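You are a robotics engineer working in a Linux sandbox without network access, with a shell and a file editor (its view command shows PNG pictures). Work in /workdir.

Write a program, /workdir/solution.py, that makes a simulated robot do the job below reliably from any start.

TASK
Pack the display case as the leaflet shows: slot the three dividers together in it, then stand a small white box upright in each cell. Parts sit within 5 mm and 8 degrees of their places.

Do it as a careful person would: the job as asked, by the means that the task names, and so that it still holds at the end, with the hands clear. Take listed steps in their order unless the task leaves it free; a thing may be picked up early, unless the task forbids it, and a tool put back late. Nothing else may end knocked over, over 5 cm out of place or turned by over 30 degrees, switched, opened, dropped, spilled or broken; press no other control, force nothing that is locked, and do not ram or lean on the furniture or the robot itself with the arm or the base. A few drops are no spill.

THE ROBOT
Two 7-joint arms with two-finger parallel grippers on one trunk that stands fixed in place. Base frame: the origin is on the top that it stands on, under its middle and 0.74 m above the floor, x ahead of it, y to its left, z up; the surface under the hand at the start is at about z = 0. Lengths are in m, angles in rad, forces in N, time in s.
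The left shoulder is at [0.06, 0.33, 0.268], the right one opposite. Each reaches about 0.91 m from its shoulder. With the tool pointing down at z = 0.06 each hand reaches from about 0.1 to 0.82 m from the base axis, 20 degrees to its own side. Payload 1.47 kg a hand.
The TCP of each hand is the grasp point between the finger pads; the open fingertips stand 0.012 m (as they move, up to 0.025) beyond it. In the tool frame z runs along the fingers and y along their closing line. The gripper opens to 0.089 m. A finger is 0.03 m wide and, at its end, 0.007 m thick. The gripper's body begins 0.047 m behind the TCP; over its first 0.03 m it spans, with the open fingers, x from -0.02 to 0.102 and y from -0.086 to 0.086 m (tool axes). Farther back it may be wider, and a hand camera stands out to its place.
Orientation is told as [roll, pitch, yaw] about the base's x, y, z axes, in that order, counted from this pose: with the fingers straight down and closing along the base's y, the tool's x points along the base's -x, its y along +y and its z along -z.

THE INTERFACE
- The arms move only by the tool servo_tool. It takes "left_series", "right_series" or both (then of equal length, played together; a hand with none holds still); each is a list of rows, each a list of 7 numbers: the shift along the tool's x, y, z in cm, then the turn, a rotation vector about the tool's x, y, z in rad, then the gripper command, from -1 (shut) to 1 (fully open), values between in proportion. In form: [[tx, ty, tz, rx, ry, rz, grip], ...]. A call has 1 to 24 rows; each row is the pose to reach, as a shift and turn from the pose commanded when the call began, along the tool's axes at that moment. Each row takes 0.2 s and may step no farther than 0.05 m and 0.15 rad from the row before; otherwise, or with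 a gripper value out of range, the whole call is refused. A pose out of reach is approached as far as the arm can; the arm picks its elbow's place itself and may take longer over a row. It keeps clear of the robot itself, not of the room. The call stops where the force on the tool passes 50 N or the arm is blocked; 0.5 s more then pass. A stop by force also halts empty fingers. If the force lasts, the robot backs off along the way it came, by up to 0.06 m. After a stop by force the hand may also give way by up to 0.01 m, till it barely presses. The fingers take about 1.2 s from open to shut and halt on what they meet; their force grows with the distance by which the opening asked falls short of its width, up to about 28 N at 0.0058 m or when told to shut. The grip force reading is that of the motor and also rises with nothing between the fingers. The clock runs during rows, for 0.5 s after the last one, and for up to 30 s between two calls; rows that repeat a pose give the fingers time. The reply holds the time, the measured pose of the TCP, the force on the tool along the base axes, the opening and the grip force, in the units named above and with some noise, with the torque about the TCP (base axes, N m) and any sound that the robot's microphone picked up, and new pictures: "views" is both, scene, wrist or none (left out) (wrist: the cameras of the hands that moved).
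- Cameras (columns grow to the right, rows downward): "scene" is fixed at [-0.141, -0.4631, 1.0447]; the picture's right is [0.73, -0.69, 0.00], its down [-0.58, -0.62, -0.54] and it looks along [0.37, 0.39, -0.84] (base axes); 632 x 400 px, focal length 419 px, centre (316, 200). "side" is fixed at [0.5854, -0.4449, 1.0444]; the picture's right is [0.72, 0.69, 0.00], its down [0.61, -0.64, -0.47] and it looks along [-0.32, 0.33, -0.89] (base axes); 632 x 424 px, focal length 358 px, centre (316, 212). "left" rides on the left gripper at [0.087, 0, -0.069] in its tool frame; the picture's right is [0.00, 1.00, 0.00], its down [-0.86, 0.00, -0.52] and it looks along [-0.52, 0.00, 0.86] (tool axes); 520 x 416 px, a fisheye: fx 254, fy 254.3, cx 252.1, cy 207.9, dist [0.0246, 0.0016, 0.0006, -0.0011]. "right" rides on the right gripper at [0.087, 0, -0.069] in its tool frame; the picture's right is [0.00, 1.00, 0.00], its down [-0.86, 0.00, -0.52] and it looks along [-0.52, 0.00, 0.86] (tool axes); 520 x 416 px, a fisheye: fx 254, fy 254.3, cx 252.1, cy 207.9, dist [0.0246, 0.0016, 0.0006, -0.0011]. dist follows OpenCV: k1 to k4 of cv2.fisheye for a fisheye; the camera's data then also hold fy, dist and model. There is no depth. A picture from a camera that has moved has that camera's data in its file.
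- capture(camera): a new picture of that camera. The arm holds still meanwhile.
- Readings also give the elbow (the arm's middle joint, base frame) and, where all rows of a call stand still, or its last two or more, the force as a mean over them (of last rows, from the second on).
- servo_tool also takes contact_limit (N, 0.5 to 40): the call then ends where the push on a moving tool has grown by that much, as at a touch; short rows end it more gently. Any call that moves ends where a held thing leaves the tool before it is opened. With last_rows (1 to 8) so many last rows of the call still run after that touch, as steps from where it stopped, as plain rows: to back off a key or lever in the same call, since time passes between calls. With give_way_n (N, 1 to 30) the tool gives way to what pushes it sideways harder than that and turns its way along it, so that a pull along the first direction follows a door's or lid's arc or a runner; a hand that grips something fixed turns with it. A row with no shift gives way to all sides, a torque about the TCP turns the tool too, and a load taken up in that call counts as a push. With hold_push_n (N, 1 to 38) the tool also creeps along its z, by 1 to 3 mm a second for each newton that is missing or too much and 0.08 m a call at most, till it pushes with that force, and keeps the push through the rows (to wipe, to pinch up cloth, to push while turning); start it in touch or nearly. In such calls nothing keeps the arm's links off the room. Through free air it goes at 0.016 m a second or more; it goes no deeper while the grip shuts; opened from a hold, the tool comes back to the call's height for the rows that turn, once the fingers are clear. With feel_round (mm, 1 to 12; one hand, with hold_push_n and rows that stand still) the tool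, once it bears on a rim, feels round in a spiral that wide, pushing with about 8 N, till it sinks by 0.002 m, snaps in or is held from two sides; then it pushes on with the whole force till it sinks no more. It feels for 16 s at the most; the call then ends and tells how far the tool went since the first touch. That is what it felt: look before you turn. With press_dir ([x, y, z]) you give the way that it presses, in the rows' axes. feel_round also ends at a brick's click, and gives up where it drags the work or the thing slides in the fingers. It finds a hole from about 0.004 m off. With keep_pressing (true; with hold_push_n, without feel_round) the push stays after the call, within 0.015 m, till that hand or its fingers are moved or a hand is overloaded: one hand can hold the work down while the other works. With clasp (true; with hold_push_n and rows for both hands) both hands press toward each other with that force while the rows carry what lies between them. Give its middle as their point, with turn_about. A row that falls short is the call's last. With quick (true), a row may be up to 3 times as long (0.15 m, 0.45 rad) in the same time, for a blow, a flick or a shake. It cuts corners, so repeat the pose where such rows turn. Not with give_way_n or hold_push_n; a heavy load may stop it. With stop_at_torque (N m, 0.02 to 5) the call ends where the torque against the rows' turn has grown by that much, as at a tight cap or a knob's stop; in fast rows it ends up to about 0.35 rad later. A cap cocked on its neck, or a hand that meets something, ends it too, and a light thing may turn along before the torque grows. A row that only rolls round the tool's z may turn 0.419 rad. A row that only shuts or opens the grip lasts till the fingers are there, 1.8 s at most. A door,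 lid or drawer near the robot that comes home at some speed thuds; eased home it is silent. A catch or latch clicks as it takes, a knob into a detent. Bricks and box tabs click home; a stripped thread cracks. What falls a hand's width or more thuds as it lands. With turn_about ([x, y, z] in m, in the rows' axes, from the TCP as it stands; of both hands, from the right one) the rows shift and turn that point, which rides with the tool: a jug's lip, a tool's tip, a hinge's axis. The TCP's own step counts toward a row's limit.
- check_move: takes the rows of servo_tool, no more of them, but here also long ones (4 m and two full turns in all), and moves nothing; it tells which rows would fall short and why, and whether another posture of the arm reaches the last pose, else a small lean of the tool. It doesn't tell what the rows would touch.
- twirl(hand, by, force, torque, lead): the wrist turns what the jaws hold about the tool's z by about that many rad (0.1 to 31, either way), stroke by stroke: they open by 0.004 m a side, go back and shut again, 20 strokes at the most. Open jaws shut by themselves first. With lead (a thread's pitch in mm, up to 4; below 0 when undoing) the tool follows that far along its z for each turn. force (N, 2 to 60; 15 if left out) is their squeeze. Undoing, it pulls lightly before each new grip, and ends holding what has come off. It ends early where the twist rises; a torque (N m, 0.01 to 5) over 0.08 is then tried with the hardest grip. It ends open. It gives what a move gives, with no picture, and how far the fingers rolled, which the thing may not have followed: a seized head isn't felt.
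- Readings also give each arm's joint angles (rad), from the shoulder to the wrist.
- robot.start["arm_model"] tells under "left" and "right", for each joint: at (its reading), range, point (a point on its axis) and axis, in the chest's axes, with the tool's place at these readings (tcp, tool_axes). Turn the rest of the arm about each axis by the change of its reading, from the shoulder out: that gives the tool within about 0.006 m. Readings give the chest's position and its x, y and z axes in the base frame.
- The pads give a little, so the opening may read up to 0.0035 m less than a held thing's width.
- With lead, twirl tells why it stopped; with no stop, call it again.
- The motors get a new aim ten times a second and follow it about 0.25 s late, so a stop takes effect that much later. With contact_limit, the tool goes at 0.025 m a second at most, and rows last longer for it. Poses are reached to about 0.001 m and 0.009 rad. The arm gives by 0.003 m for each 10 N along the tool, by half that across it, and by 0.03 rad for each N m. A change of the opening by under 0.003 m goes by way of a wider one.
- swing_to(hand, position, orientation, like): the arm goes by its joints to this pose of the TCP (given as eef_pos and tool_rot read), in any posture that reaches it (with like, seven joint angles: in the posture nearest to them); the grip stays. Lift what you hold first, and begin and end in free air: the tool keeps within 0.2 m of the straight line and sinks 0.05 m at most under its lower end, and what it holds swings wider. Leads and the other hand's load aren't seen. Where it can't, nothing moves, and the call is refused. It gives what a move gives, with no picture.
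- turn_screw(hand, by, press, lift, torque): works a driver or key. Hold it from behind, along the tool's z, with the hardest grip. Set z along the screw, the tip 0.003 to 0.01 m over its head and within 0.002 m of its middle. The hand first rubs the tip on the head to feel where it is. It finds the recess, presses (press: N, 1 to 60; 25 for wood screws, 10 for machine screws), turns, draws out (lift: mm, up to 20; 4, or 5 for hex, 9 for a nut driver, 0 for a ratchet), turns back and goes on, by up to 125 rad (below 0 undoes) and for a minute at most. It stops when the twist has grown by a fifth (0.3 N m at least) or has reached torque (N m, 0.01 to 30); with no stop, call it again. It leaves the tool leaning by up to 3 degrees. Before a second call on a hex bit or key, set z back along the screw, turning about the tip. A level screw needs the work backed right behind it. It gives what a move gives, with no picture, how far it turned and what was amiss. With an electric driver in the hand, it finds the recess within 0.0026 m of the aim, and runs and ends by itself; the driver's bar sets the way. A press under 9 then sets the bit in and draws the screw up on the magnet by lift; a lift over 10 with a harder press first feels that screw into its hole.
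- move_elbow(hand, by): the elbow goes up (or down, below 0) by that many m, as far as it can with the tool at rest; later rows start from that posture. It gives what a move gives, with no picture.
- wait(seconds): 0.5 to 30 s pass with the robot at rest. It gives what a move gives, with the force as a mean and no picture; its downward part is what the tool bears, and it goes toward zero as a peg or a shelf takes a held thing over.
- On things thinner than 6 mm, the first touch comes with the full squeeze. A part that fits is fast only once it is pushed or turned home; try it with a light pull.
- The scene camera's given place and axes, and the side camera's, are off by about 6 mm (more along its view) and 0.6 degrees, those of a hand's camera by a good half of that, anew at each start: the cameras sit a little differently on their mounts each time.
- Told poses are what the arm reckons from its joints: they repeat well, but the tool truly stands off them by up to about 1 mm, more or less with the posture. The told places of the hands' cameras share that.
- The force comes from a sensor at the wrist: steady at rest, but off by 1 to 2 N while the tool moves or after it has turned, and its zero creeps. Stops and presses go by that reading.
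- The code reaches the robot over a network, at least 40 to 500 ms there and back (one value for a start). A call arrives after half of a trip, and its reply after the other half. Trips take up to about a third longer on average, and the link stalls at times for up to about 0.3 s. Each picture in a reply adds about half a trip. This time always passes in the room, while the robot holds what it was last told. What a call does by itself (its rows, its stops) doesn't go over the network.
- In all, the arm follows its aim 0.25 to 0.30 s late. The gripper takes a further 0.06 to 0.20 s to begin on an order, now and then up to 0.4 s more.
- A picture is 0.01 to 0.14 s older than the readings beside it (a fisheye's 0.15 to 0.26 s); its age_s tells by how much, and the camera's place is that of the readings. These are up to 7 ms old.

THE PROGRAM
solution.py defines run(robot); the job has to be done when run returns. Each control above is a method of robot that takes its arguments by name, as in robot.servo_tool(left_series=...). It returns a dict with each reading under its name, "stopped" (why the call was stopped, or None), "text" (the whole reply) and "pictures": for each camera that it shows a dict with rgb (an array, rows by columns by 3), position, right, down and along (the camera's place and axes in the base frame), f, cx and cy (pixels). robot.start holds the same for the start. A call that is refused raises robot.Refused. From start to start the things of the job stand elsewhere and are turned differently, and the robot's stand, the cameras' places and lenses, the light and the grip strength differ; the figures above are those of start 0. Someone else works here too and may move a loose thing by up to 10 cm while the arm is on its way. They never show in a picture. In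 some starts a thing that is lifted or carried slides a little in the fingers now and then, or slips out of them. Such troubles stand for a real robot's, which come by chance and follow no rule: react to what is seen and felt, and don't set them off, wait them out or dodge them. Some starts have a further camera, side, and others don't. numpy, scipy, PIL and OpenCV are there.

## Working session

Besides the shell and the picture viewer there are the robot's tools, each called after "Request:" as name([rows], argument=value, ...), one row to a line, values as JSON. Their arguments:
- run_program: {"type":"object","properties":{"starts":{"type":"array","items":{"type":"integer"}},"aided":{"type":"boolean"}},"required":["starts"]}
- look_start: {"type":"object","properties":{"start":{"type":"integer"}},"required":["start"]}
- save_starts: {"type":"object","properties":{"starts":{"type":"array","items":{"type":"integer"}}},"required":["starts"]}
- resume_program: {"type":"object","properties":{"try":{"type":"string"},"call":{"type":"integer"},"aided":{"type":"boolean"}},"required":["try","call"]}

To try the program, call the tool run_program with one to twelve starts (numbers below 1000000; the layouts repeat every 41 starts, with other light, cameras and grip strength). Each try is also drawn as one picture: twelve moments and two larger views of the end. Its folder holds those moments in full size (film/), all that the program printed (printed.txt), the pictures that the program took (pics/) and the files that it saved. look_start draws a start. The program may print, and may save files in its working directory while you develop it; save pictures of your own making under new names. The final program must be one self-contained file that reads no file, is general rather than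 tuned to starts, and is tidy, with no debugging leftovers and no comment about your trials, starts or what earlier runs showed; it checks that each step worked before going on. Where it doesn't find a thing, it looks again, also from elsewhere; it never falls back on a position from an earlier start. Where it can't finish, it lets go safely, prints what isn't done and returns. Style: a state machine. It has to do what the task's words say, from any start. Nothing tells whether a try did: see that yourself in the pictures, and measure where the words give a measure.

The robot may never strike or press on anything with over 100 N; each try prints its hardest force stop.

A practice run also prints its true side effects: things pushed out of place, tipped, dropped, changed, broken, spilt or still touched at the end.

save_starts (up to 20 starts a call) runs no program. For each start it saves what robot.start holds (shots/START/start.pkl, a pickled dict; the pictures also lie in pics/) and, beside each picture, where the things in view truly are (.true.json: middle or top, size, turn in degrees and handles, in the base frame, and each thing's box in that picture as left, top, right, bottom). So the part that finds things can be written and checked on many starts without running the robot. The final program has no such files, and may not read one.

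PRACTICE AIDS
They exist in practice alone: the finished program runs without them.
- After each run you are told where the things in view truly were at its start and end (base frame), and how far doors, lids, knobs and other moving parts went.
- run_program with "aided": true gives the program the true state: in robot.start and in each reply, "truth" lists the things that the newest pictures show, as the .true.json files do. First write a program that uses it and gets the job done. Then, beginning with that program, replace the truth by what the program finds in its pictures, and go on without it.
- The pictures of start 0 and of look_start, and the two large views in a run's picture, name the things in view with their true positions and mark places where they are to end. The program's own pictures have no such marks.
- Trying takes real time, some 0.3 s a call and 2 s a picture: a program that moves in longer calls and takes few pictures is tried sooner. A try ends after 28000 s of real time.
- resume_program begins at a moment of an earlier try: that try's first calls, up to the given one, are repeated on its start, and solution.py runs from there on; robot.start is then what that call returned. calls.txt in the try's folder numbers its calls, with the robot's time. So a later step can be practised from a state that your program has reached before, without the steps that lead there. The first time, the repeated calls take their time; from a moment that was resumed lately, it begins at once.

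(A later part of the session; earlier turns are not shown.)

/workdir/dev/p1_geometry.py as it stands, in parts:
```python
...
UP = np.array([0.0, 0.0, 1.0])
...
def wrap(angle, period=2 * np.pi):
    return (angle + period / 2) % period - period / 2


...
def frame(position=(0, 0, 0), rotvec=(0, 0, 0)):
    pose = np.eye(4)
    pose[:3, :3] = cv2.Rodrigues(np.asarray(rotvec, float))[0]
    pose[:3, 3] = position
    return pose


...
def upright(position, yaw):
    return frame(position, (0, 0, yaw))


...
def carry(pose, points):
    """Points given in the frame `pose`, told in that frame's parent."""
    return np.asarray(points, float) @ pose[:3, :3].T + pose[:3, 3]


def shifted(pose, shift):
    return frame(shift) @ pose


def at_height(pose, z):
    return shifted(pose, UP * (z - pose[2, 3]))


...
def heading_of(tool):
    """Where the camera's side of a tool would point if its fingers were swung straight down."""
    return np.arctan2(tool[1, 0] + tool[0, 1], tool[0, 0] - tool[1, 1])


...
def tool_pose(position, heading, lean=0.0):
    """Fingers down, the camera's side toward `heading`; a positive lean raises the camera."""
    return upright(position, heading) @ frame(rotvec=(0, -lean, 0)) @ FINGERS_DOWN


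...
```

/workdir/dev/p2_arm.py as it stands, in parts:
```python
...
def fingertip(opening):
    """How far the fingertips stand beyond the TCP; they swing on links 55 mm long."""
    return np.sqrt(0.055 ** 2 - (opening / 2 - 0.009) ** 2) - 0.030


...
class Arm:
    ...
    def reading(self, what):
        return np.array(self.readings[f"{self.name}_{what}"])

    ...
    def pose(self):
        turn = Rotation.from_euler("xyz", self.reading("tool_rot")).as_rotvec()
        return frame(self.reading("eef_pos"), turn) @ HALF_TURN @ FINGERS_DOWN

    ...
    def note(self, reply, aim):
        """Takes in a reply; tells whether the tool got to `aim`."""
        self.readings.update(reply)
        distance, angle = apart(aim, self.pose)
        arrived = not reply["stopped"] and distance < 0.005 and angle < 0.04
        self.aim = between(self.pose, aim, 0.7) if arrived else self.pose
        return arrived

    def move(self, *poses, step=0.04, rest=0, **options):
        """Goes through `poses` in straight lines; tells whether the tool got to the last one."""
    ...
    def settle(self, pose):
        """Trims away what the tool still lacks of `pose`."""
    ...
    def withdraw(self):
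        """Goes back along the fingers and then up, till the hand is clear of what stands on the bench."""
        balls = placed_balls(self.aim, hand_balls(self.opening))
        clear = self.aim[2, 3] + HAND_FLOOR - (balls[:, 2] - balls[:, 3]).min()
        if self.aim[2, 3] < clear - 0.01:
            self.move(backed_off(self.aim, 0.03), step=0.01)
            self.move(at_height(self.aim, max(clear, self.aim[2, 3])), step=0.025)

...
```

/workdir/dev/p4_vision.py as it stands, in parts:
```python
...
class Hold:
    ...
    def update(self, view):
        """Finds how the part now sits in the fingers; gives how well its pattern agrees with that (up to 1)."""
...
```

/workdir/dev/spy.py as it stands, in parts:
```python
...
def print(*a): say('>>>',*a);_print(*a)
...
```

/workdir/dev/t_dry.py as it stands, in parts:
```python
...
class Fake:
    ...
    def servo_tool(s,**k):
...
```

View /workdir/runs/020_start122/tip.png

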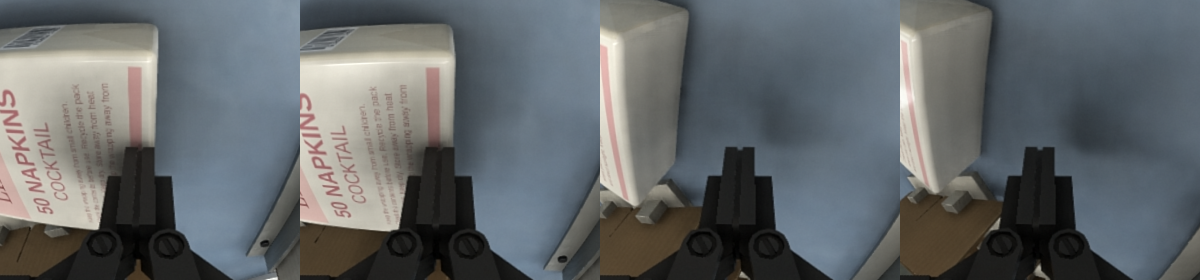

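```bash
cd /workdir/dev; sed -i '$d' exp7.py; echo 'INSET=.008;PRESS=.004;LEAN=lambda t:max(.15,t/2-.05);DRIFT=lambda t:.02*max(0,t-.4)' >> exp7.py; cat p1_geometry.py p2_arm.py exp7.py > ../solution.py
```

```text
(no output)
```

Request:
resume_program(try="019_start122", call=127)

```text
start 122: the program ran to its end; ended at 308 s after 24 calls; force stops 0; side effects: none; picture: runs/021_start122/film.png
truly, at the start (base frame, m): short divider middle [0.134, 0.571, 0.052], turned -60.0 degrees; long divider middle [0.187, 0.603, 0.052], turned -60.0 degrees; long divider middle [0.241, 0.634, 0.052], turned -60.0 degrees; small white box middle [0.176, 0.048, 0.058], turned 119.0 degrees; small white box middle [0.262, -0.143, 0.058], turned 143.0 degrees; small white box middle [0.291, 0.031, 0.058], turned -85.0 degrees; small white box middle [0.476, 0.041, 0.058], turned -69.0 degrees; small white box middle [0.444, 0.202, 0.058], turned 117.0 degrees; small white box middle [0.392, -0.162, 0.058], turned 119.0 degrees; divider stand middle [0.187, 0.603, 0.015], turned -60.0 degrees; display case middle [0.285, 0.25, 0.04], turned -90.0 degrees; leaflet middle [0.62, 0.356, 0.133], turned -87.0 degrees
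truly, at the end (base frame, m): short divider middle [0.134, 0.571, 0.052], turned -60.0 degrees; long divider middle [0.187, 0.603, 0.052], turned -60.0 degrees; long divider middle [0.241, 0.634, 0.052], turned -60.0 degrees; small white box middle [0.38, 0.579, 0.025], turned 178.0 degrees; small white box middle [0.262, -0.143, 0.058], turned 143.0 degrees; small white box middle [0.291, 0.031, 0.058], turned -85.0 degrees; small white box middle [0.476, 0.041, 0.058], turned -69.0 degrees; small white box middle [0.444, 0.202, 0.058], turned 117.0 degrees; small white box middle [0.392, -0.162, 0.058], turned 119.0 degrees; display case middle [0.285, 0.247, 0.054], turned -90.0 degrees; leaflet middle [0.62, 0.356, 0.133], turned -87.0 degrees; divider stand middle [0.187, 0.603, 0.015], turned -60.0 degrees
dz 0.9598254387347821
0 [-1.4  8. ] [0.4 3.6] ;1 [0.3 7.4] [1.7 2.8] ;2 [-0.   8.1] [0.7 2.2] ;3 [-0.5  7.4] [-0.3  1.8] ;4 [-1.7  7.6] [0.6 1.5] ;5 [-2.7  9.3] [-1.1  1.1] ;6 [-1.1  2.3] [-0.3 -3.6] ;7 [-0.2  0.5] [-0.3 -2.1] ;8 [-0.5  0.6] [-0.5 -1.7] ;9 [-0.3  0.7] [ 0.4 -1.3] ;10 [-0.4  0.9] [-0.2 -0.8] ;11 [-0.5  0.7] [-0.3 -1. ] ;12 [-0.4  0.7] [-0.1 -0.4] ;13 [-0.2  1. ] [ 0.5 -0.2] ;14 [2.6 4.6] [1.  0.4] ;
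```

View /workdir/runs/021_start122/tip.png

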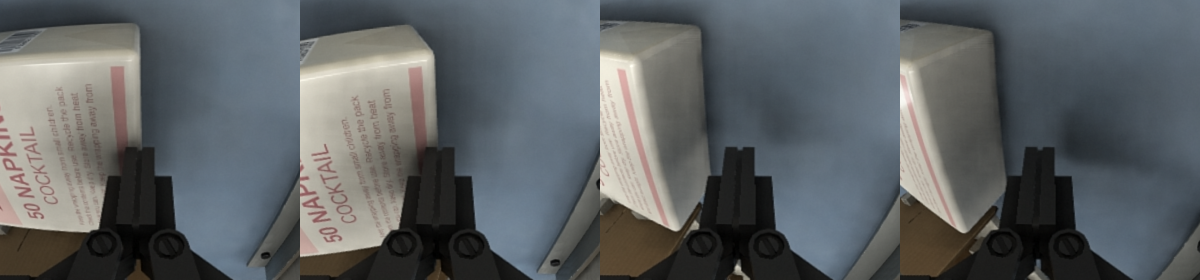

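```bash
cd /workdir/dev; cat > exp8.py <<'EOF'

np.set_printoptions(precision=1,suppress=True)
class A(Arm):
    def __init__(s,robot,name): s.robot=robot;s.name=name;s.readings=dict(robot.wait(seconds=.5));s.aim=s.pose;s.asked_opening=0;s.hold=None
def run(robot):
    a=A(robot,'left');h=heading_of(a.pose);a.move(at_height(a.aim,.2));spot=np.array([.47,.68,0])
    for name,rv,tip in(('flat',(0,0,0),(0,0)),('back.1',(.1,0,0),(0,.007)),('back.4',(.4,0,0),(0,.007)),('side.15',(0,.15,0),(-.015,0)),('side.5',(0,.5,0),(-.015,0))):
        P=tool_pose(spot,h)@frame(rotvec=rv)@frame((-tip[0],-tip[1],-fingertip(0)))
        a.move(at_height(P,a.aim[2,3]),shifted(P,.01*UP),step=.03,rest=2);f0=a.reading('force')
        a.move(shifted(P,-.01*UP),step=.001,contact_limit=2);dz=a.pose[2,3]-P[2,3];P=shifted(P,(dz-.003)*UP);a.move(P);R=[]
        for k in range(1,4):
            a.move(shifted(P,(.008*k,0,0)),step=.004);f=a.reading('force')-f0;R.append((round(-f[0]/f[2],2).item(),round(f[2],1).item()))
        print(name,round(dz*1e3,1),R);a.move(shifted(a.aim,.03*UP))
    a.withdraw()
EOF
cat p1_geometry.py p2_arm.py exp8.py > ../solution.py
```

```text
(no output)
```

Request:
resume_program(try="019_start122", call=127)

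```text
start 122: the program ran to its end; ended at 337 s after 39 calls; force stops 0; side effects: none; picture: runs/022_start122/film.png
truly, at the start (base frame, m): short divider middle [0.134, 0.571, 0.052], turned -60.0 degrees; long divider middle [0.187, 0.603, 0.052], turned -60.0 degrees; long divider middle [0.241, 0.634, 0.052], turned -60.0 degrees; small white box middle [0.176, 0.048, 0.058], turned 119.0 degrees; small white box middle [0.262, -0.143, 0.058], turned 143.0 degrees; small white box middle [0.291, 0.031, 0.058], turned -85.0 degrees; small white box middle [0.476, 0.041, 0.058], turned -69.0 degrees; small white box middle [0.444, 0.202, 0.058], turned 117.0 degrees; small white box middle [0.392, -0.162, 0.058], turned 119.0 degrees; divider stand middle [0.187, 0.603, 0.015], turned -60.0 degrees; display case middle [0.285, 0.25, 0.04], turned -90.0 degrees; leaflet middle [0.62, 0.356, 0.133], turned -87.0 degrees
truly, at the end (base frame, m): short divider middle [0.134, 0.571, 0.052], turned -60.0 degrees; long divider middle [0.187, 0.603, 0.052], turned -60.0 degrees; long divider middle [0.241, 0.634, 0.052], turned -60.0 degrees; small white box middle [0.379, 0.574, 0.025], turned 179.0 degrees; small white box middle [0.262, -0.143, 0.058], turned 143.0 degrees; small white box middle [0.291, 0.031, 0.058], turned -85.0 degrees; small white box middle [0.476, 0.041, 0.058], turned -69.0 degrees; small white box middle [0.444, 0.202, 0.058], turned 117.0 degrees; small white box middle [0.392, -0.162, 0.058], turned 119.0 degrees; masking tape middle [0.62, 0.82, 0.013], turned -90.0 degrees; divider stand middle [0.187, 0.603, 0.015], turned -60.0 degrees; leaflet middle [0.62, 0.356, 0.133], turned -87.0 degrees
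flat 0.3 [(0.59, 9.1), (0.6, 11.0), (0.58, 13.4)]
back.1 0.1 [(0.57, 7.5), (0.5, 9.8), (0.54, 10.2)]
back.4 -0.7 [(0.49, 9.3), (0.55, 11.6), (0.58, 10.6)]
side.15 0.2 [(0.62, 7.1), (0.68, 9.4), (0.66, 11.0)]
side.5 0.4 [(0.67, 7.5), (0.67, 8.6), (0.64, 10.2)]
```

```bash
cd /workdir/dev; cat > exp9.py <<'EOF'

np.set_printoptions(precision=1,suppress=True)
class A(Arm):
    def __init__(s,robot,name): s.robot=robot;s.name=name;s.readings=dict(robot.wait(seconds=.5));s.aim=s.pose;s.asked_opening=0;s.hold=None
def run(robot):
    a=A(robot,'left');a.move(at_height(a.aim,.2));home=np.array([.45,.68])
    def box():
        T=robot.capture(camera='left')['truth'];t=min([t for t in T if 'box' in t['name']],key=lambda t:np.linalg.norm(t['centre'][:2]-home))
        assert np.linalg.norm(t['centre'][:2]-home)<.2
        return np.array(t['centre']),-np.pi/2+wrap(np.radians(t['yaw']),np.pi/2)
    def up(c): a.move(at_height(a.aim,.22),tool_pose((*c[:2],.25),.7),step=.045)
    def feel(P):
        a.move(at_height(P,.2),shifted(P,.005*UP),step=.045);a.settle(shifted(P,.005*UP));a.move(shifted(P,-.01*UP),step=.001,contact_limit=2);return a.pose[2,3]-P[2,3]
    up((.38,.57))
    for name,(side,inset,lean,press,drift,n) in SETS.items():
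        c,yaw=box()
        if c[2]>.04:
            H=upright((*c[:2],0),yaw);P=H@tool_pose((-.05,0,.125),np.pi/2);a.move(at_height(P,.22),P,shifted(P,.075*H[:3,0]),step=.02);up(home);c,yaw=box()
        if np.linalg.norm(c[:2]-home)>.025:
            P=tool_pose((*c[:2],.074),.7);dz=feel(P)-.002;a.move(shifted(P,dz*UP));a.move(tool_pose((*home,.074+dz),.7-yaw-np.pi/2),step=.008);up(home);c,yaw=box()
        H=upright((*c[:2],0),yaw)@frame((-.0575,0,0))
        def tool(t,p=1):
            touch=carry(frame(rotvec=(0,-t,0)),(inset,0,.05));touch[0]+=np.interp(t,*drift);touch[2]-=p*np.interp(t,*press)
            return H@frame(touch,(0,-np.interp(t,*lean),0))@tool_pose((-.015 if side else -.007,0,fingertip(0)),np.pi if side else np.pi/2)
        dz=feel(tool(0,0));a.move(tool(0))
        rows=[tool(t) for t in np.linspace(0,1.25,n+1)[1:]];a.note(robot.servo_tool(**a.rows(rows),**({'quick':True} if n<5 else {})),rows[-1]);f=a.reading('force')
        a.withdraw();up(c);c2,_=box();print(name,round(dz*1e3,1),'UP' if c2[2]>.04 else 'no',round((c2-c)@H[:3,0]*1e3),end='; ')
L1=((0,.4,1.25),(.15,.15,.55));L2=((0,.35,1.25),(.15,.45,.55))
P1=((0,.2,.5),(.003,.003,.0));P2=((0,1),(.002,.002));D1=((.35,1.25),(0,.015));D2=((.3,1.25),(0,.035));D0=((0,1),(0,0))
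SETS={'a':(0,.008,L1,P1,D1,10),'b':(0,.012,L2,P1,D1,10),'c':(0,.012,L2,P1,D2,10),'d':(0,.012,L2,P2,D2,5),'e':(0,.012,L2,P2,D0,10),
 'f':(1,.009,L1,P1,D1,10),'g':(1,.014,L2,P1,D1,10),'h':(1,.014,L2,P1,D2,10),'i':(1,.014,L2,P2,D2,5),'j':(1,.014,L2,P2,D0,10)}
EOF
cat p1_geometry.py p2_arm.py exp9.py > ../solution.py
```

```text
(no output)
```

Request:
resume_program(try="019_start122", call=127, aided=true)

```text
start 122: the program crashed; ended at 376 s after 65 calls; force stops 0; side effects: cocktail box is still touched; picture: runs/023_start122/film.png
truly, at the start (base frame, m): short divider middle [0.134, 0.571, 0.052], turned -60.0 degrees; long divider middle [0.187, 0.603, 0.052], turned -60.0 degrees; long divider middle [0.241, 0.634, 0.052], turned -60.0 degrees; small white box middle [0.176, 0.048, 0.058], turned 119.0 degrees; small white box middle [0.262, -0.143, 0.058], turned 143.0 degrees; small white box middle [0.291, 0.031, 0.058], turned -85.0 degrees; small white box middle [0.476, 0.041, 0.058], turned -69.0 degrees; small white box middle [0.444, 0.202, 0.058], turned 117.0 degrees; small white box middle [0.392, -0.162, 0.058], turned 119.0 degrees; divider stand middle [0.187, 0.603, 0.015], turned -60.0 degrees; display case middle [0.285, 0.25, 0.04], turned -90.0 degrees; leaflet middle [0.62, 0.356, 0.133], turned -87.0 degrees
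truly, at the end (base frame, m): short divider middle [0.134, 0.571, 0.052], turned -60.0 degrees; long divider middle [0.187, 0.603, 0.052], turned -60.0 degrees; long divider middle [0.241, 0.634, 0.052], turned -60.0 degrees; small white box middle [0.455, 0.677, 0.025], turned 173.0 degrees; small white box middle [0.262, -0.143, 0.058], turned 143.0 degrees; small white box middle [0.291, 0.031, 0.058], turned -85.0 degrees; small white box middle [0.476, 0.041, 0.058], turned -69.0 degrees; small white box middle [0.444, 0.202, 0.058], turned 117.0 degrees; small white box middle [0.392, -0.162, 0.058], turned 119.0 degrees; masking tape middle [0.62, 0.82, 0.013], turned -90.0 degrees; divider stand middle [0.187, 0.603, 0.015], turned -60.0 degrees; leaflet middle [0.62, 0.356, 0.133], turned -87.0 degrees
a 0.9 no -9; b 2.0 no 12; c -9.8 no 46; Traceback (most recent call last):
  File "<frozen runpy>", line 203, in _run_module_as_main
  File "<frozen runpy>", line 88, in _run_code
  File "solution.py", line 468, in run
    rows=[tool(t) for t in np.linspace(0,1.25,n+1)[1:]];a.note(robot.servo_tool(**a.rows(rows),**({'quick':True} if n<5 else {})),rows[-1]);f=a.reading('force')
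                                                               ~~~~~~~~~~~~~~~~^^^^^^^^^^^^^^^^^^^^^^^^^^^^^^^^^^^^^^^^^^^^^^^^^^
           ~~~~~~~~~~~~^^
Refused: row 1 steps farther than a row can; nothing moved
```

```bash
cd /workdir/dev; sed -i 's/if n<5 else/if n<6 else/' exp9.py; sed -i "s/^SETS={'a':(0,.008,L1,P1,D1,10),'b':(0,.012,L2,P1,D1,10),/SETS={/" exp9.py; cat p1_geometry.py p2_arm.py exp9.py > ../solution.py
```

```text
(no output)
```

Request:
resume_program(try="019_start122", call=127, aided=true)

```text
start 122: the program ran to its end; ended at 490 s after 134 calls; force stops 0; side effects: none; picture: runs/024_start122/film.png
truly, at the start (base frame, m): short divider middle [0.134, 0.571, 0.052], turned -60.0 degrees; long divider middle [0.187, 0.603, 0.052], turned -60.0 degrees; long divider middle [0.241, 0.634, 0.052], turned -60.0 degrees; small white box middle [0.176, 0.048, 0.058], turned 119.0 degrees; small white box middle [0.262, -0.143, 0.058], turned 143.0 degrees; small white box middle [0.291, 0.031, 0.058], turned -85.0 degrees; small white box middle [0.476, 0.041, 0.058], turned -69.0 degrees; small white box middle [0.444, 0.202, 0.058], turned 117.0 degrees; small white box middle [0.392, -0.162, 0.058], turned 119.0 degrees; divider stand middle [0.187, 0.603, 0.015], turned -60.0 degrees; display case middle [0.285, 0.25, 0.04], turned -90.0 degrees; leaflet middle [0.62, 0.356, 0.133], turned -87.0 degrees
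truly, at the end (base frame, m): short divider middle [0.134, 0.571, 0.052], turned -60.0 degrees; long divider middle [0.187, 0.603, 0.052], turned -60.0 degrees; long divider middle [0.241, 0.634, 0.052], turned -60.0 degrees; small white box middle [0.452, 0.673, 0.025], turned -178.0 degrees; small white box middle [0.262, -0.143, 0.058], turned 143.0 degrees; small white box middle [0.291, 0.031, 0.058], turned -85.0 degrees; small white box middle [0.476, 0.041, 0.058], turned -69.0 degrees; small white box middle [0.444, 0.202, 0.058], turned 117.0 degrees; small white box middle [0.392, -0.162, 0.058], turned 119.0 degrees; masking tape middle [0.62, 0.82, 0.013], turned -90.0 degrees; divider stand middle [0.187, 0.603, 0.015], turned -60.0 degrees
c 1.5 UP -35; d -9.7 no 43; e 2.0 no 6; f 1.4 no -10; g 2.4 no 16; h 2.4 UP -31; i 2.1 no 0; j 2.3 no 6;
```

```bash
cd /workdir/dev; python - <<'EOF'
s=open('exp9.py').read();s=s[:s.index('SETS={')]
s+="""D3=((.3,1.25),(0,.05));D4=((.2,1.25),(0,.065))
SETS={f'{i}/{d}':(0,i/1e3,L2,P1,globals()[d],10) for d in('D3','D4','D2') for i in(9,12,15,18)}
SETS.update({f's{i}/{d}':(1,i/1e3,L2,P1,globals()[d],10) for d in('D3','D4') for i in(11,15,19)})
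"""
s=s.replace("step=.02);up(home);c,yaw=box()","step=.02);up(home);robot.wait(seconds=1);c,yaw=box()")
open('exp9.py','w').write(s)
EOF
cat p1_geometry.py p2_arm.py exp9.py > ../solution.py
```

```text
(no output)
```

Request:
resume_program(try="019_start122", call=127, aided=true)

```text
start 122: the program ran to its end; ended at 680 s after 244 calls; force stops 0; side effects: none; picture: runs/025_start122/film.png
truly, at the start (base frame, m): short divider middle [0.134, 0.571, 0.052], turned -60.0 degrees; long divider middle [0.187, 0.603, 0.052], turned -60.0 degrees; long divider middle [0.241, 0.634, 0.052], turned -60.0 degrees; small white box middle [0.176, 0.048, 0.058], turned 119.0 degrees; small white box middle [0.262, -0.143, 0.058], turned 143.0 degrees; small white box middle [0.291, 0.031, 0.058], turned -85.0 degrees; small white box middle [0.476, 0.041, 0.058], turned -69.0 degrees; small white box middle [0.444, 0.202, 0.058], turned 117.0 degrees; small white box middle [0.392, -0.162, 0.058], turned 119.0 degrees; divider stand middle [0.187, 0.603, 0.015], turned -60.0 degrees; display case middle [0.285, 0.25, 0.04], turned -90.0 degrees; leaflet middle [0.62, 0.356, 0.133], turned -87.0 degrees
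truly, at the end (base frame, m): short divider middle [0.134, 0.571, 0.052], turned -60.0 degrees; long divider middle [0.187, 0.603, 0.052], turned -60.0 degrees; long divider middle [0.241, 0.634, 0.052], turned -60.0 degrees; small white box middle [0.455, 0.679, 0.024], turned 177.0 degrees; small white box middle [0.262, -0.143, 0.058], turned 143.0 degrees; small white box middle [0.291, 0.031, 0.058], turned -85.0 degrees; small white box middle [0.476, 0.041, 0.058], turned -69.0 degrees; small white box middle [0.444, 0.202, 0.058], turned 117.0 degrees; small white box middle [0.392, -0.162, 0.058], turned 119.0 degrees; masking tape middle [0.62, 0.82, 0.013], turned -90.0 degrees; divider stand middle [0.187, 0.603, 0.015], turned -60.0 degrees; leaflet middle [0.62, 0.356, 0.133], turned -87.0 degrees
9/D3 1.7 no -5; 12/D3 -0.4 no -1; 15/D3 -0.6 no -8; 18/D3 -10.7 no 39; 9/D4 -0.9 no 0; 12/D4 -0.6 no -1; 15/D4 -0.6 no 5; 18/D4 -0.6 no -4; 9/D2 -1.3 no -7; 12/D2 -0.7 no -2; 15/D2 -0.7 no -5; 18/D2 -0.7 no -5; s11/D3 -0.6 no 6; s15/D3 0.3 no -1; s19/D3 0.7 no -2; s11/D4 -0.4 no 13; s15/D4 -0.1 no 11; s19/D4 0.9 no 0;
```

```bash
cd /workdir/runs/025_start122; python -c "
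import cv2,glob,numpy as np
F=sorted(glob.glob('film/*.png'));print(cv2.imread(F[0]).shape,len(glob.glob('pics/*.png')))
I=[cv2.resize(cv2.imread(f),(480,320)) for f in F[2:10]];cv2.imwrite('/workdir/v/q.png',np.vstack([np.hstack(I[:4]),np.hstack(I[4:])]))"
```

```text
(400, 640, 3) 39
```

View /workdir/v/q.png

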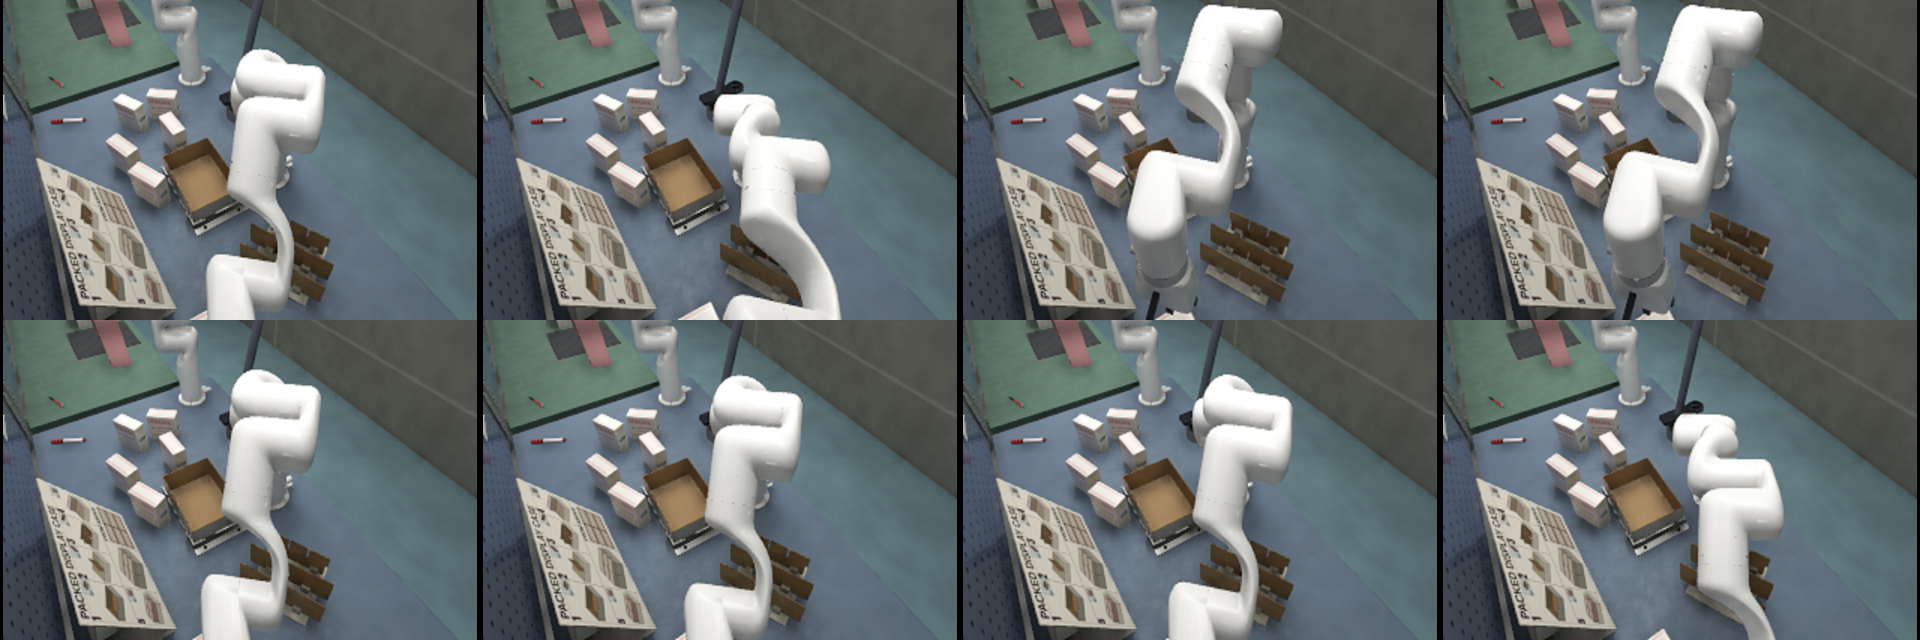

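```bash
cd /workdir/runs/025_start122; python -c "
import cv2,glob,numpy as np
F=sorted(glob.glob('pics/*.png'))
I=[cv2.imread(F[k])[90:340,110:400] for k in (0,1,2,4,6,7,8,10,14,20)];cv2.imwrite('/workdir/v/q.png',np.vstack([np.hstack(I[:5]),np.hstack(I[5:])]))"
```

```text
(no output)
```

View /workdir/v/q.png

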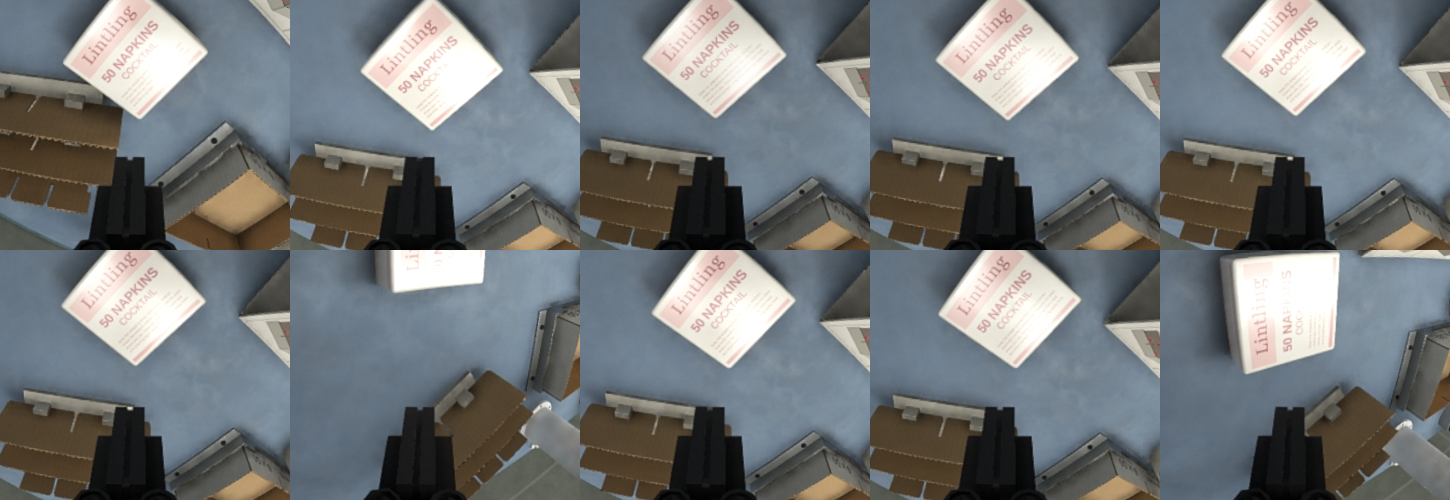

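```bash
cd /workdir/dev; python - <<'EOF'
s=open('exp9.py').read();s=s[:s.index('SETS={')]
s=s.replace("home=np.array([.45,.68])","home=np.array([.41,.69])").replace("-np.pi/2+wrap(","np.pi/2+wrap(").replace(".7-yaw-np.pi/2",".7-yaw+np.pi/2").replace("np.pi if side else np.pi/2","np.pi if side else -np.pi/2").replace("(-.05,0,.125),np.pi/2","(-.05,0,.125),-np.pi/2")
s=s.replace(";a.note(robot.servo",";ok=a.note(robot.servo").replace("print(name,round","print(name,'' if ok else 'SHORT',round")
s+="""SETS={f'{i}/{d}':(0,i/1e3,L2,P1,globals()[d],10) for d in('D2','D3','D1') for i in(9,12,15,18)}
SETS.update({f's{i}/{d}':(1,i/1e3,L2,P1,globals()[d],10) for d in('D2','D3') for i in(11,15,19)})
"""
open('exp9.py','w').write(s)
EOF
cat p1_geometry.py p2_arm.py exp9.py > ../solution.py
```

```text
(no output)
```

Request:
resume_program(try="019_start122", call=127, aided=true)

```text
start 122: the program ran to its end; ended at 746 s after 251 calls; force stops 0; side effects: cocktail box broken; picture: runs/026_start122/film.png
truly, at the start (base frame, m): short divider middle [0.134, 0.571, 0.052], turned -60.0 degrees; long divider middle [0.187, 0.603, 0.052], turned -60.0 degrees; long divider middle [0.241, 0.634, 0.052], turned -60.0 degrees; small white box middle [0.176, 0.048, 0.058], turned 119.0 degrees; small white box middle [0.262, -0.143, 0.058], turned 143.0 degrees; small white box middle [0.291, 0.031, 0.058], turned -85.0 degrees; small white box middle [0.476, 0.041, 0.058], turned -69.0 degrees; small white box middle [0.444, 0.202, 0.058], turned 117.0 degrees; small white box middle [0.392, -0.162, 0.058], turned 119.0 degrees; divider stand middle [0.187, 0.603, 0.015], turned -60.0 degrees; display case middle [0.285, 0.25, 0.04],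 turned -90.0 degrees; leaflet middle [0.62, 0.356, 0.133], turned -87.0 degrees
truly, at the end (base frame, m): short divider middle [0.134, 0.571, 0.052], turned -60.0 degrees; long divider middle [0.187, 0.603, 0.052], turned -60.0 degrees; long divider middle [0.241, 0.634, 0.052], turned -60.0 degrees; small white box middle [0.413, 0.705, 0.021], turned -176.0 degrees; small white box middle [0.262, -0.143, 0.058], turned 143.0 degrees; small white box middle [0.291, 0.031, 0.058], turned -85.0 degrees; small white box middle [0.476, 0.041, 0.058], turned -69.0 degrees; small white box middle [0.444, 0.202, 0.058], turned 117.0 degrees; small white box middle [0.392, -0.162, 0.058], turned 119.0 degrees; masking tape middle [0.62, 0.82, 0.013], turned -90.0 degrees; divider stand middle [0.187, 0.603, 0.015], turned -60.0 degrees; leaflet middle [0.62, 0.356, 0.133], turned -87.0 degrees
9/D2  1.3 UP -48; 12/D2 SHORT 1.8 no -115; 15/D2  -5.3 no 0; 18/D2  -5.6 no 0; 9/D3 SHORT -6.1 no 3; 12/D3 SHORT -5.5 no 5; 15/D3  -5.8 no 6; 18/D3 SHORT -5.7 no 3; 9/D1  -6.0 no 0; 12/D1  -5.8 no 0; 15/D1  -5.8 no 0; 18/D1  -5.7 no 0; s11/D2  -5.6 no 0; s15/D2  -5.0 no 0; s19/D2  -4.4 no 0; s11/D3  -5.8 no 7; s15/D3 SHORT -5.1 no 7; s19/D3  -4.3 no 12;
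```

```bash
cd /workdir/dev && ls -la && wc -l p*.py && cat build.sh && cat exp9.py
```

```text
total 492
drwxr-xr-x  3 agent agent  4096 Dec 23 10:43 .
drwxr-xr-x 10 agent agent  4096 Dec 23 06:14 ..
-rw-r--r--  1 agent agent  6837 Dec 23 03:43 aided.py
drwxr-xr-x  2 agent agent  4096 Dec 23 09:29 bak6
-rw-r--r--  1 agent agent  1229 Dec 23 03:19 base0.py
-rw-r--r--  1 agent agent  3296 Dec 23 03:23 base1.py
-rw-r--r--  1 agent agent   189 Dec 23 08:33 build.sh
-rw-r--r--  1 agent agent  1515 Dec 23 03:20 cam.py
-rw-r--r--  1 agent agent 17813 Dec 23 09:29 e1.py
-rw-r--r--  1 agent agent  1242 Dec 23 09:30 e2.py
-rw-r--r--  1 agent agent   706 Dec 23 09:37 e3.py
-rw-r--r--  1 agent agent  5680 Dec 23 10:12 e4.py
-rw-r--r--  1 agent agent   321 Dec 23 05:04 ed.py
-rw-r--r--  1 agent agent  2918 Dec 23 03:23 exp1.py
-rw-r--r--  1 agent agent  2986 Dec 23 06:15 exp2.py
-rw-r--r--  1 agent agent  3789 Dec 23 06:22 exp3.py
-rw-r--r--  1 agent agent  1798 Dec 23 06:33 exp4.py
-rw-r--r--  1 agent agent  1138 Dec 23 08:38 exp5.py
-rw-r--r--  1 agent agent  1419 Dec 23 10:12 exp6.py
-rw-r--r--  1 agent agent  1346 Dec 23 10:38 exp7.py
-rw-r--r--  1 agent agent  1041 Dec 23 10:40 exp8.py
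-rw-r--r--  1 agent agent  2490 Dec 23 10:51 exp9.py
-rw-r--r--  1 agent agent   829 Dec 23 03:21 kin0.py
-rw-r--r--  1 agent agent  1424 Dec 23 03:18 layouts.py
-rw-r--r--  1 agent agent   330 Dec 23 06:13 logs.py
-rw-r--r--  1 agent agent  1731 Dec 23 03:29 meas.py
-rw-r--r--  1 agent agent   870 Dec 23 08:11 mk_fall.py
-rw-r--r--  1 agent agent   557 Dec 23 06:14 mk_pick.py
-rw-r--r--  1 agent agent   439 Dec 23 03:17 mont.py
-rw-r--r--  1 agent agent   289 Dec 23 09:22 o.sh
-rw-r--r--  1 agent agent   244 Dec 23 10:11 o2.sh
-rw-r--r--  1 agent agent  5898 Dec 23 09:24 p1_geometry.py
-rw-r--r--  1 agent agent 11570 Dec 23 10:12 p2_arm.py
-rw-r--r--  1 agent agent 12179 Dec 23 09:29 p3_plan.py
-rw-r--r--  1 agent agent 13352 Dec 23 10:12 p3b_rescue.py
-rw-r--r--  1 agent agent 26154 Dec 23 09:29 p4_vision.py
-rw-r--r--  1 agent agent 11216 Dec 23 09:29 p4b_fallen.py
-rw-r--r--  1 agent agent 37420 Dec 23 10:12 p5_job.py
-rw-r--r--  1 agent agent 20170 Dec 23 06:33 p5_job_v3.py
-rw-r--r--  1 agent agent 21533 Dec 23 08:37 p5_job_v4.py
-rw-r--r--  1 agent agent  1066 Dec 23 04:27 probe.py
-rw-r--r--  1 agent agent  5872 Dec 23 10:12 spy.py
-rw-r--r--  1 agent agent   833 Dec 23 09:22 sv.py
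-rw-r--r--  1 agent agent   584 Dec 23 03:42 t2.py
-rw-r--r--  1 agent agent   441 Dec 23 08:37 t_b1.py
-rw-r--r--  1 agent agent   346 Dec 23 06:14 t_c1.py
-rw-r--r--  1 agent agent  1024 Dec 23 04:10 t_cal.py
-rw-r--r--  1 agent agent  5420 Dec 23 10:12 t_dry.py
-rw-r--r--  1 agent agent  1251 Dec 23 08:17 t_f1.py
-rw-r--r--  1 agent agent   497 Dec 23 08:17 t_f2.py
-rw-r--r--  1 agent agent   728 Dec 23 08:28 t_f3.py
-rw-r--r--  1 agent agent  1292 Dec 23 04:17 t_find.py
-rw-r--r--  1 agent agent  1121 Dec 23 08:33 t_g1.py
-rw-r--r--  1 agent agent   986 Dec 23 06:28 t_h1.py
-rw-r--r--  1 agent agent   972 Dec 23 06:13 t_i1.py
-rw-r--r--  1 agent agent  1248 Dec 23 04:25 t_meas.py
-rw-r--r--  1 agent agent   313 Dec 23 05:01 t_o1.py
-rw-r--r--  1 agent agent  1073 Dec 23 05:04 t_o10.py
-rw-r--r--  1 agent agent   725 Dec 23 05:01 t_o2.py
-rw-r--r--  1 agent agent   849 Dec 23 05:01 t_o3.py
-rw-r--r--  1 agent agent   699 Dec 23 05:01 t_o4.py
-rw-r--r--  1 agent agent   372 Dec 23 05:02 t_o5.py
-rw-r--r--  1 agent agent   206 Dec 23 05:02 t_o6.py
-rw-r--r--  1 agent agent   711 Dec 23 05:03 t_o7.py
-rw-r--r--  1 agent agent  2569 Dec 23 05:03 t_o8.py
-rw-r--r--  1 agent agent   194 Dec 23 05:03 t_o9.py
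-rw-r--r--  1 agent agent   848 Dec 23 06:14 t_p1.py
-rw-r--r--  1 agent agent  2168 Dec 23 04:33 t_plan.py
-rw-r--r--  1 agent agent  1162 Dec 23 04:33 t_probe.py
-rw-r--r--  1 agent agent   396 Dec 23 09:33 t_q.py
-rw-r--r--  1 agent agent  1235 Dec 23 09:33 t_q2.py
-rw-r--r--  1 agent agent  1410 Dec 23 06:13 t_r1.py
-rw-r--r--  1 agent agent   327 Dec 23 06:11 t_s1.py
-rw-r--r--  1 agent agent  1147 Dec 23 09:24 t_s2.py
-rw-r--r--  1 agent agent  1191 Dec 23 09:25 t_s3.py
-rw-r--r--  1 agent agent   882 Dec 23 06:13 t_sl.py
-rw-r--r--  1 agent agent   375 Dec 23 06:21 t_x1.py
-rw-r--r--  1 agent agent   435 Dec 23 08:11 t_x2.py
-rw-r--r--  1 agent agent   339 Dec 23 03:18 truth.py
-rw-r--r--  1 agent agent  4432 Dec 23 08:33 vt.py
   189 p1_geometry.py
   253 p2_arm.py
   236 p3_plan.py
   239 p3b_rescue.py
   520 p4_vision.py
   186 p4b_fallen.py
   787 p5_job.py
   445 p5_job_v3.py
   470 p5_job_v4.py
    18 probe.py
  3343 total
cd /workdir/dev; cat p1_geometry.py p2_arm.py p3_plan.py p3b_rescue.py p4_vision.py p4b_fallen.py p5_job.py $@ > ../solution.py; python -m py_compile ../solution.py && wc -l ../solution.py

np.set_printoptions(precision=1,suppress=True)
class A(Arm):
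    def __init__(s,robot,name): s.robot=robot;s.name=name;s.readings=dict(robot.wait(seconds=.5));s.aim=s.pose;s.asked_opening=0;s.hold=None
def run(robot):
    a=A(robot,'left');a.move(at_height(a.aim,.2));home=np.array([.41,.69])
    def box():
        T=robot.capture(camera='left')['truth'];t=min([t for t in T if 'box' in t['name']],key=lambda t:np.linalg.norm(t['centre'][:2]-home))
        assert np.linalg.norm(t['centre'][:2]-home)<.2
        return np.array(t['centre']),np.pi/2+wrap(np.radians(t['yaw']),np.pi/2)
    def up(c): a.move(at_height(a.aim,.22),tool_pose((*c[:2],.25),.7),step=.045)
    def feel(P):
        a.move(at_height(P,.2),shifted(P,.005*UP),step=.045);a.settle(shifted(P,.005*UP));a.move(shifted(P,-.01*UP),step=.001,contact_limit=2);return a.pose[2,3]-P[2,3]
    up((.38,.57))
    for name,(side,inset,lean,press,drift,n) in SETS.items():
        c,yaw=box()
        if c[2]>.04:
            H=upright((*c[:2],0),yaw);P=H@tool_pose((-.05,0,.125),-np.pi/2);a.move(at_height(P,.22),P,shifted(P,.075*H[:3,0]),step=.02);up(home);robot.wait(seconds=1);c,yaw=box()
        if np.linalg.norm(c[:2]-home)>.025:
            P=tool_pose((*c[:2],.074),.7);dz=feel(P)-.002;a.move(shifted(P,dz*UP));a.move(tool_pose((*home,.074+dz),.7-yaw+np.pi/2),step=.008);up(home);c,yaw=box()
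        H=upright((*c[:2],0),yaw)@frame((-.0575,0,0))
        def tool(t,p=1):
            touch=carry(frame(rotvec=(0,-t,0)),(inset,0,.05));touch[0]+=np.interp(t,*drift);touch[2]-=p*np.interp(t,*press)
            return H@frame(touch,(0,-np.interp(t,*lean),0))@tool_pose((-.015 if side else -.007,0,fingertip(0)),np.pi if side else -np.pi/2)
        dz=feel(tool(0,0));a.move(tool(0))
        rows=[tool(t) for t in np.linspace(0,1.25,n+1)[1:]];ok=a.note(robot.servo_tool(**a.rows(rows),**({'quick':True} if n<6 else {})),rows[-1]);f=a.reading('force')
        a.withdraw();up(c);c2,_=box();print(name,'' if ok else 'SHORT',round(dz*1e3,1),'UP' if c2[2]>.04 else 'no',round((c2-c)@H[:3,0]*1e3),end='; ')
L1=((0,.4,1.25),(.15,.15,.55));L2=((0,.35,1.25),(.15,.45,.55))
P1=((0,.2,.5),(.003,.003,.0));P2=((0,1),(.002,.002));D1=((.35,1.25),(0,.015));D2=((.3,1.25),(0,.035));D0=((0,1),(0,0))
D3=((.3,1.25),(0,.05));D4=((.2,1.25),(0,.065))
SETS={f'{i}/{d}':(0,i/1e3,L2,P1,globals()[d],10) for d in('D2','D3','D1') for i in(9,12,15,18)}
SETS.update({f's{i}/{d}':(1,i/1e3,L2,P1,globals()[d],10) for d in('D2','D3') for i in(11,15,19)})
```

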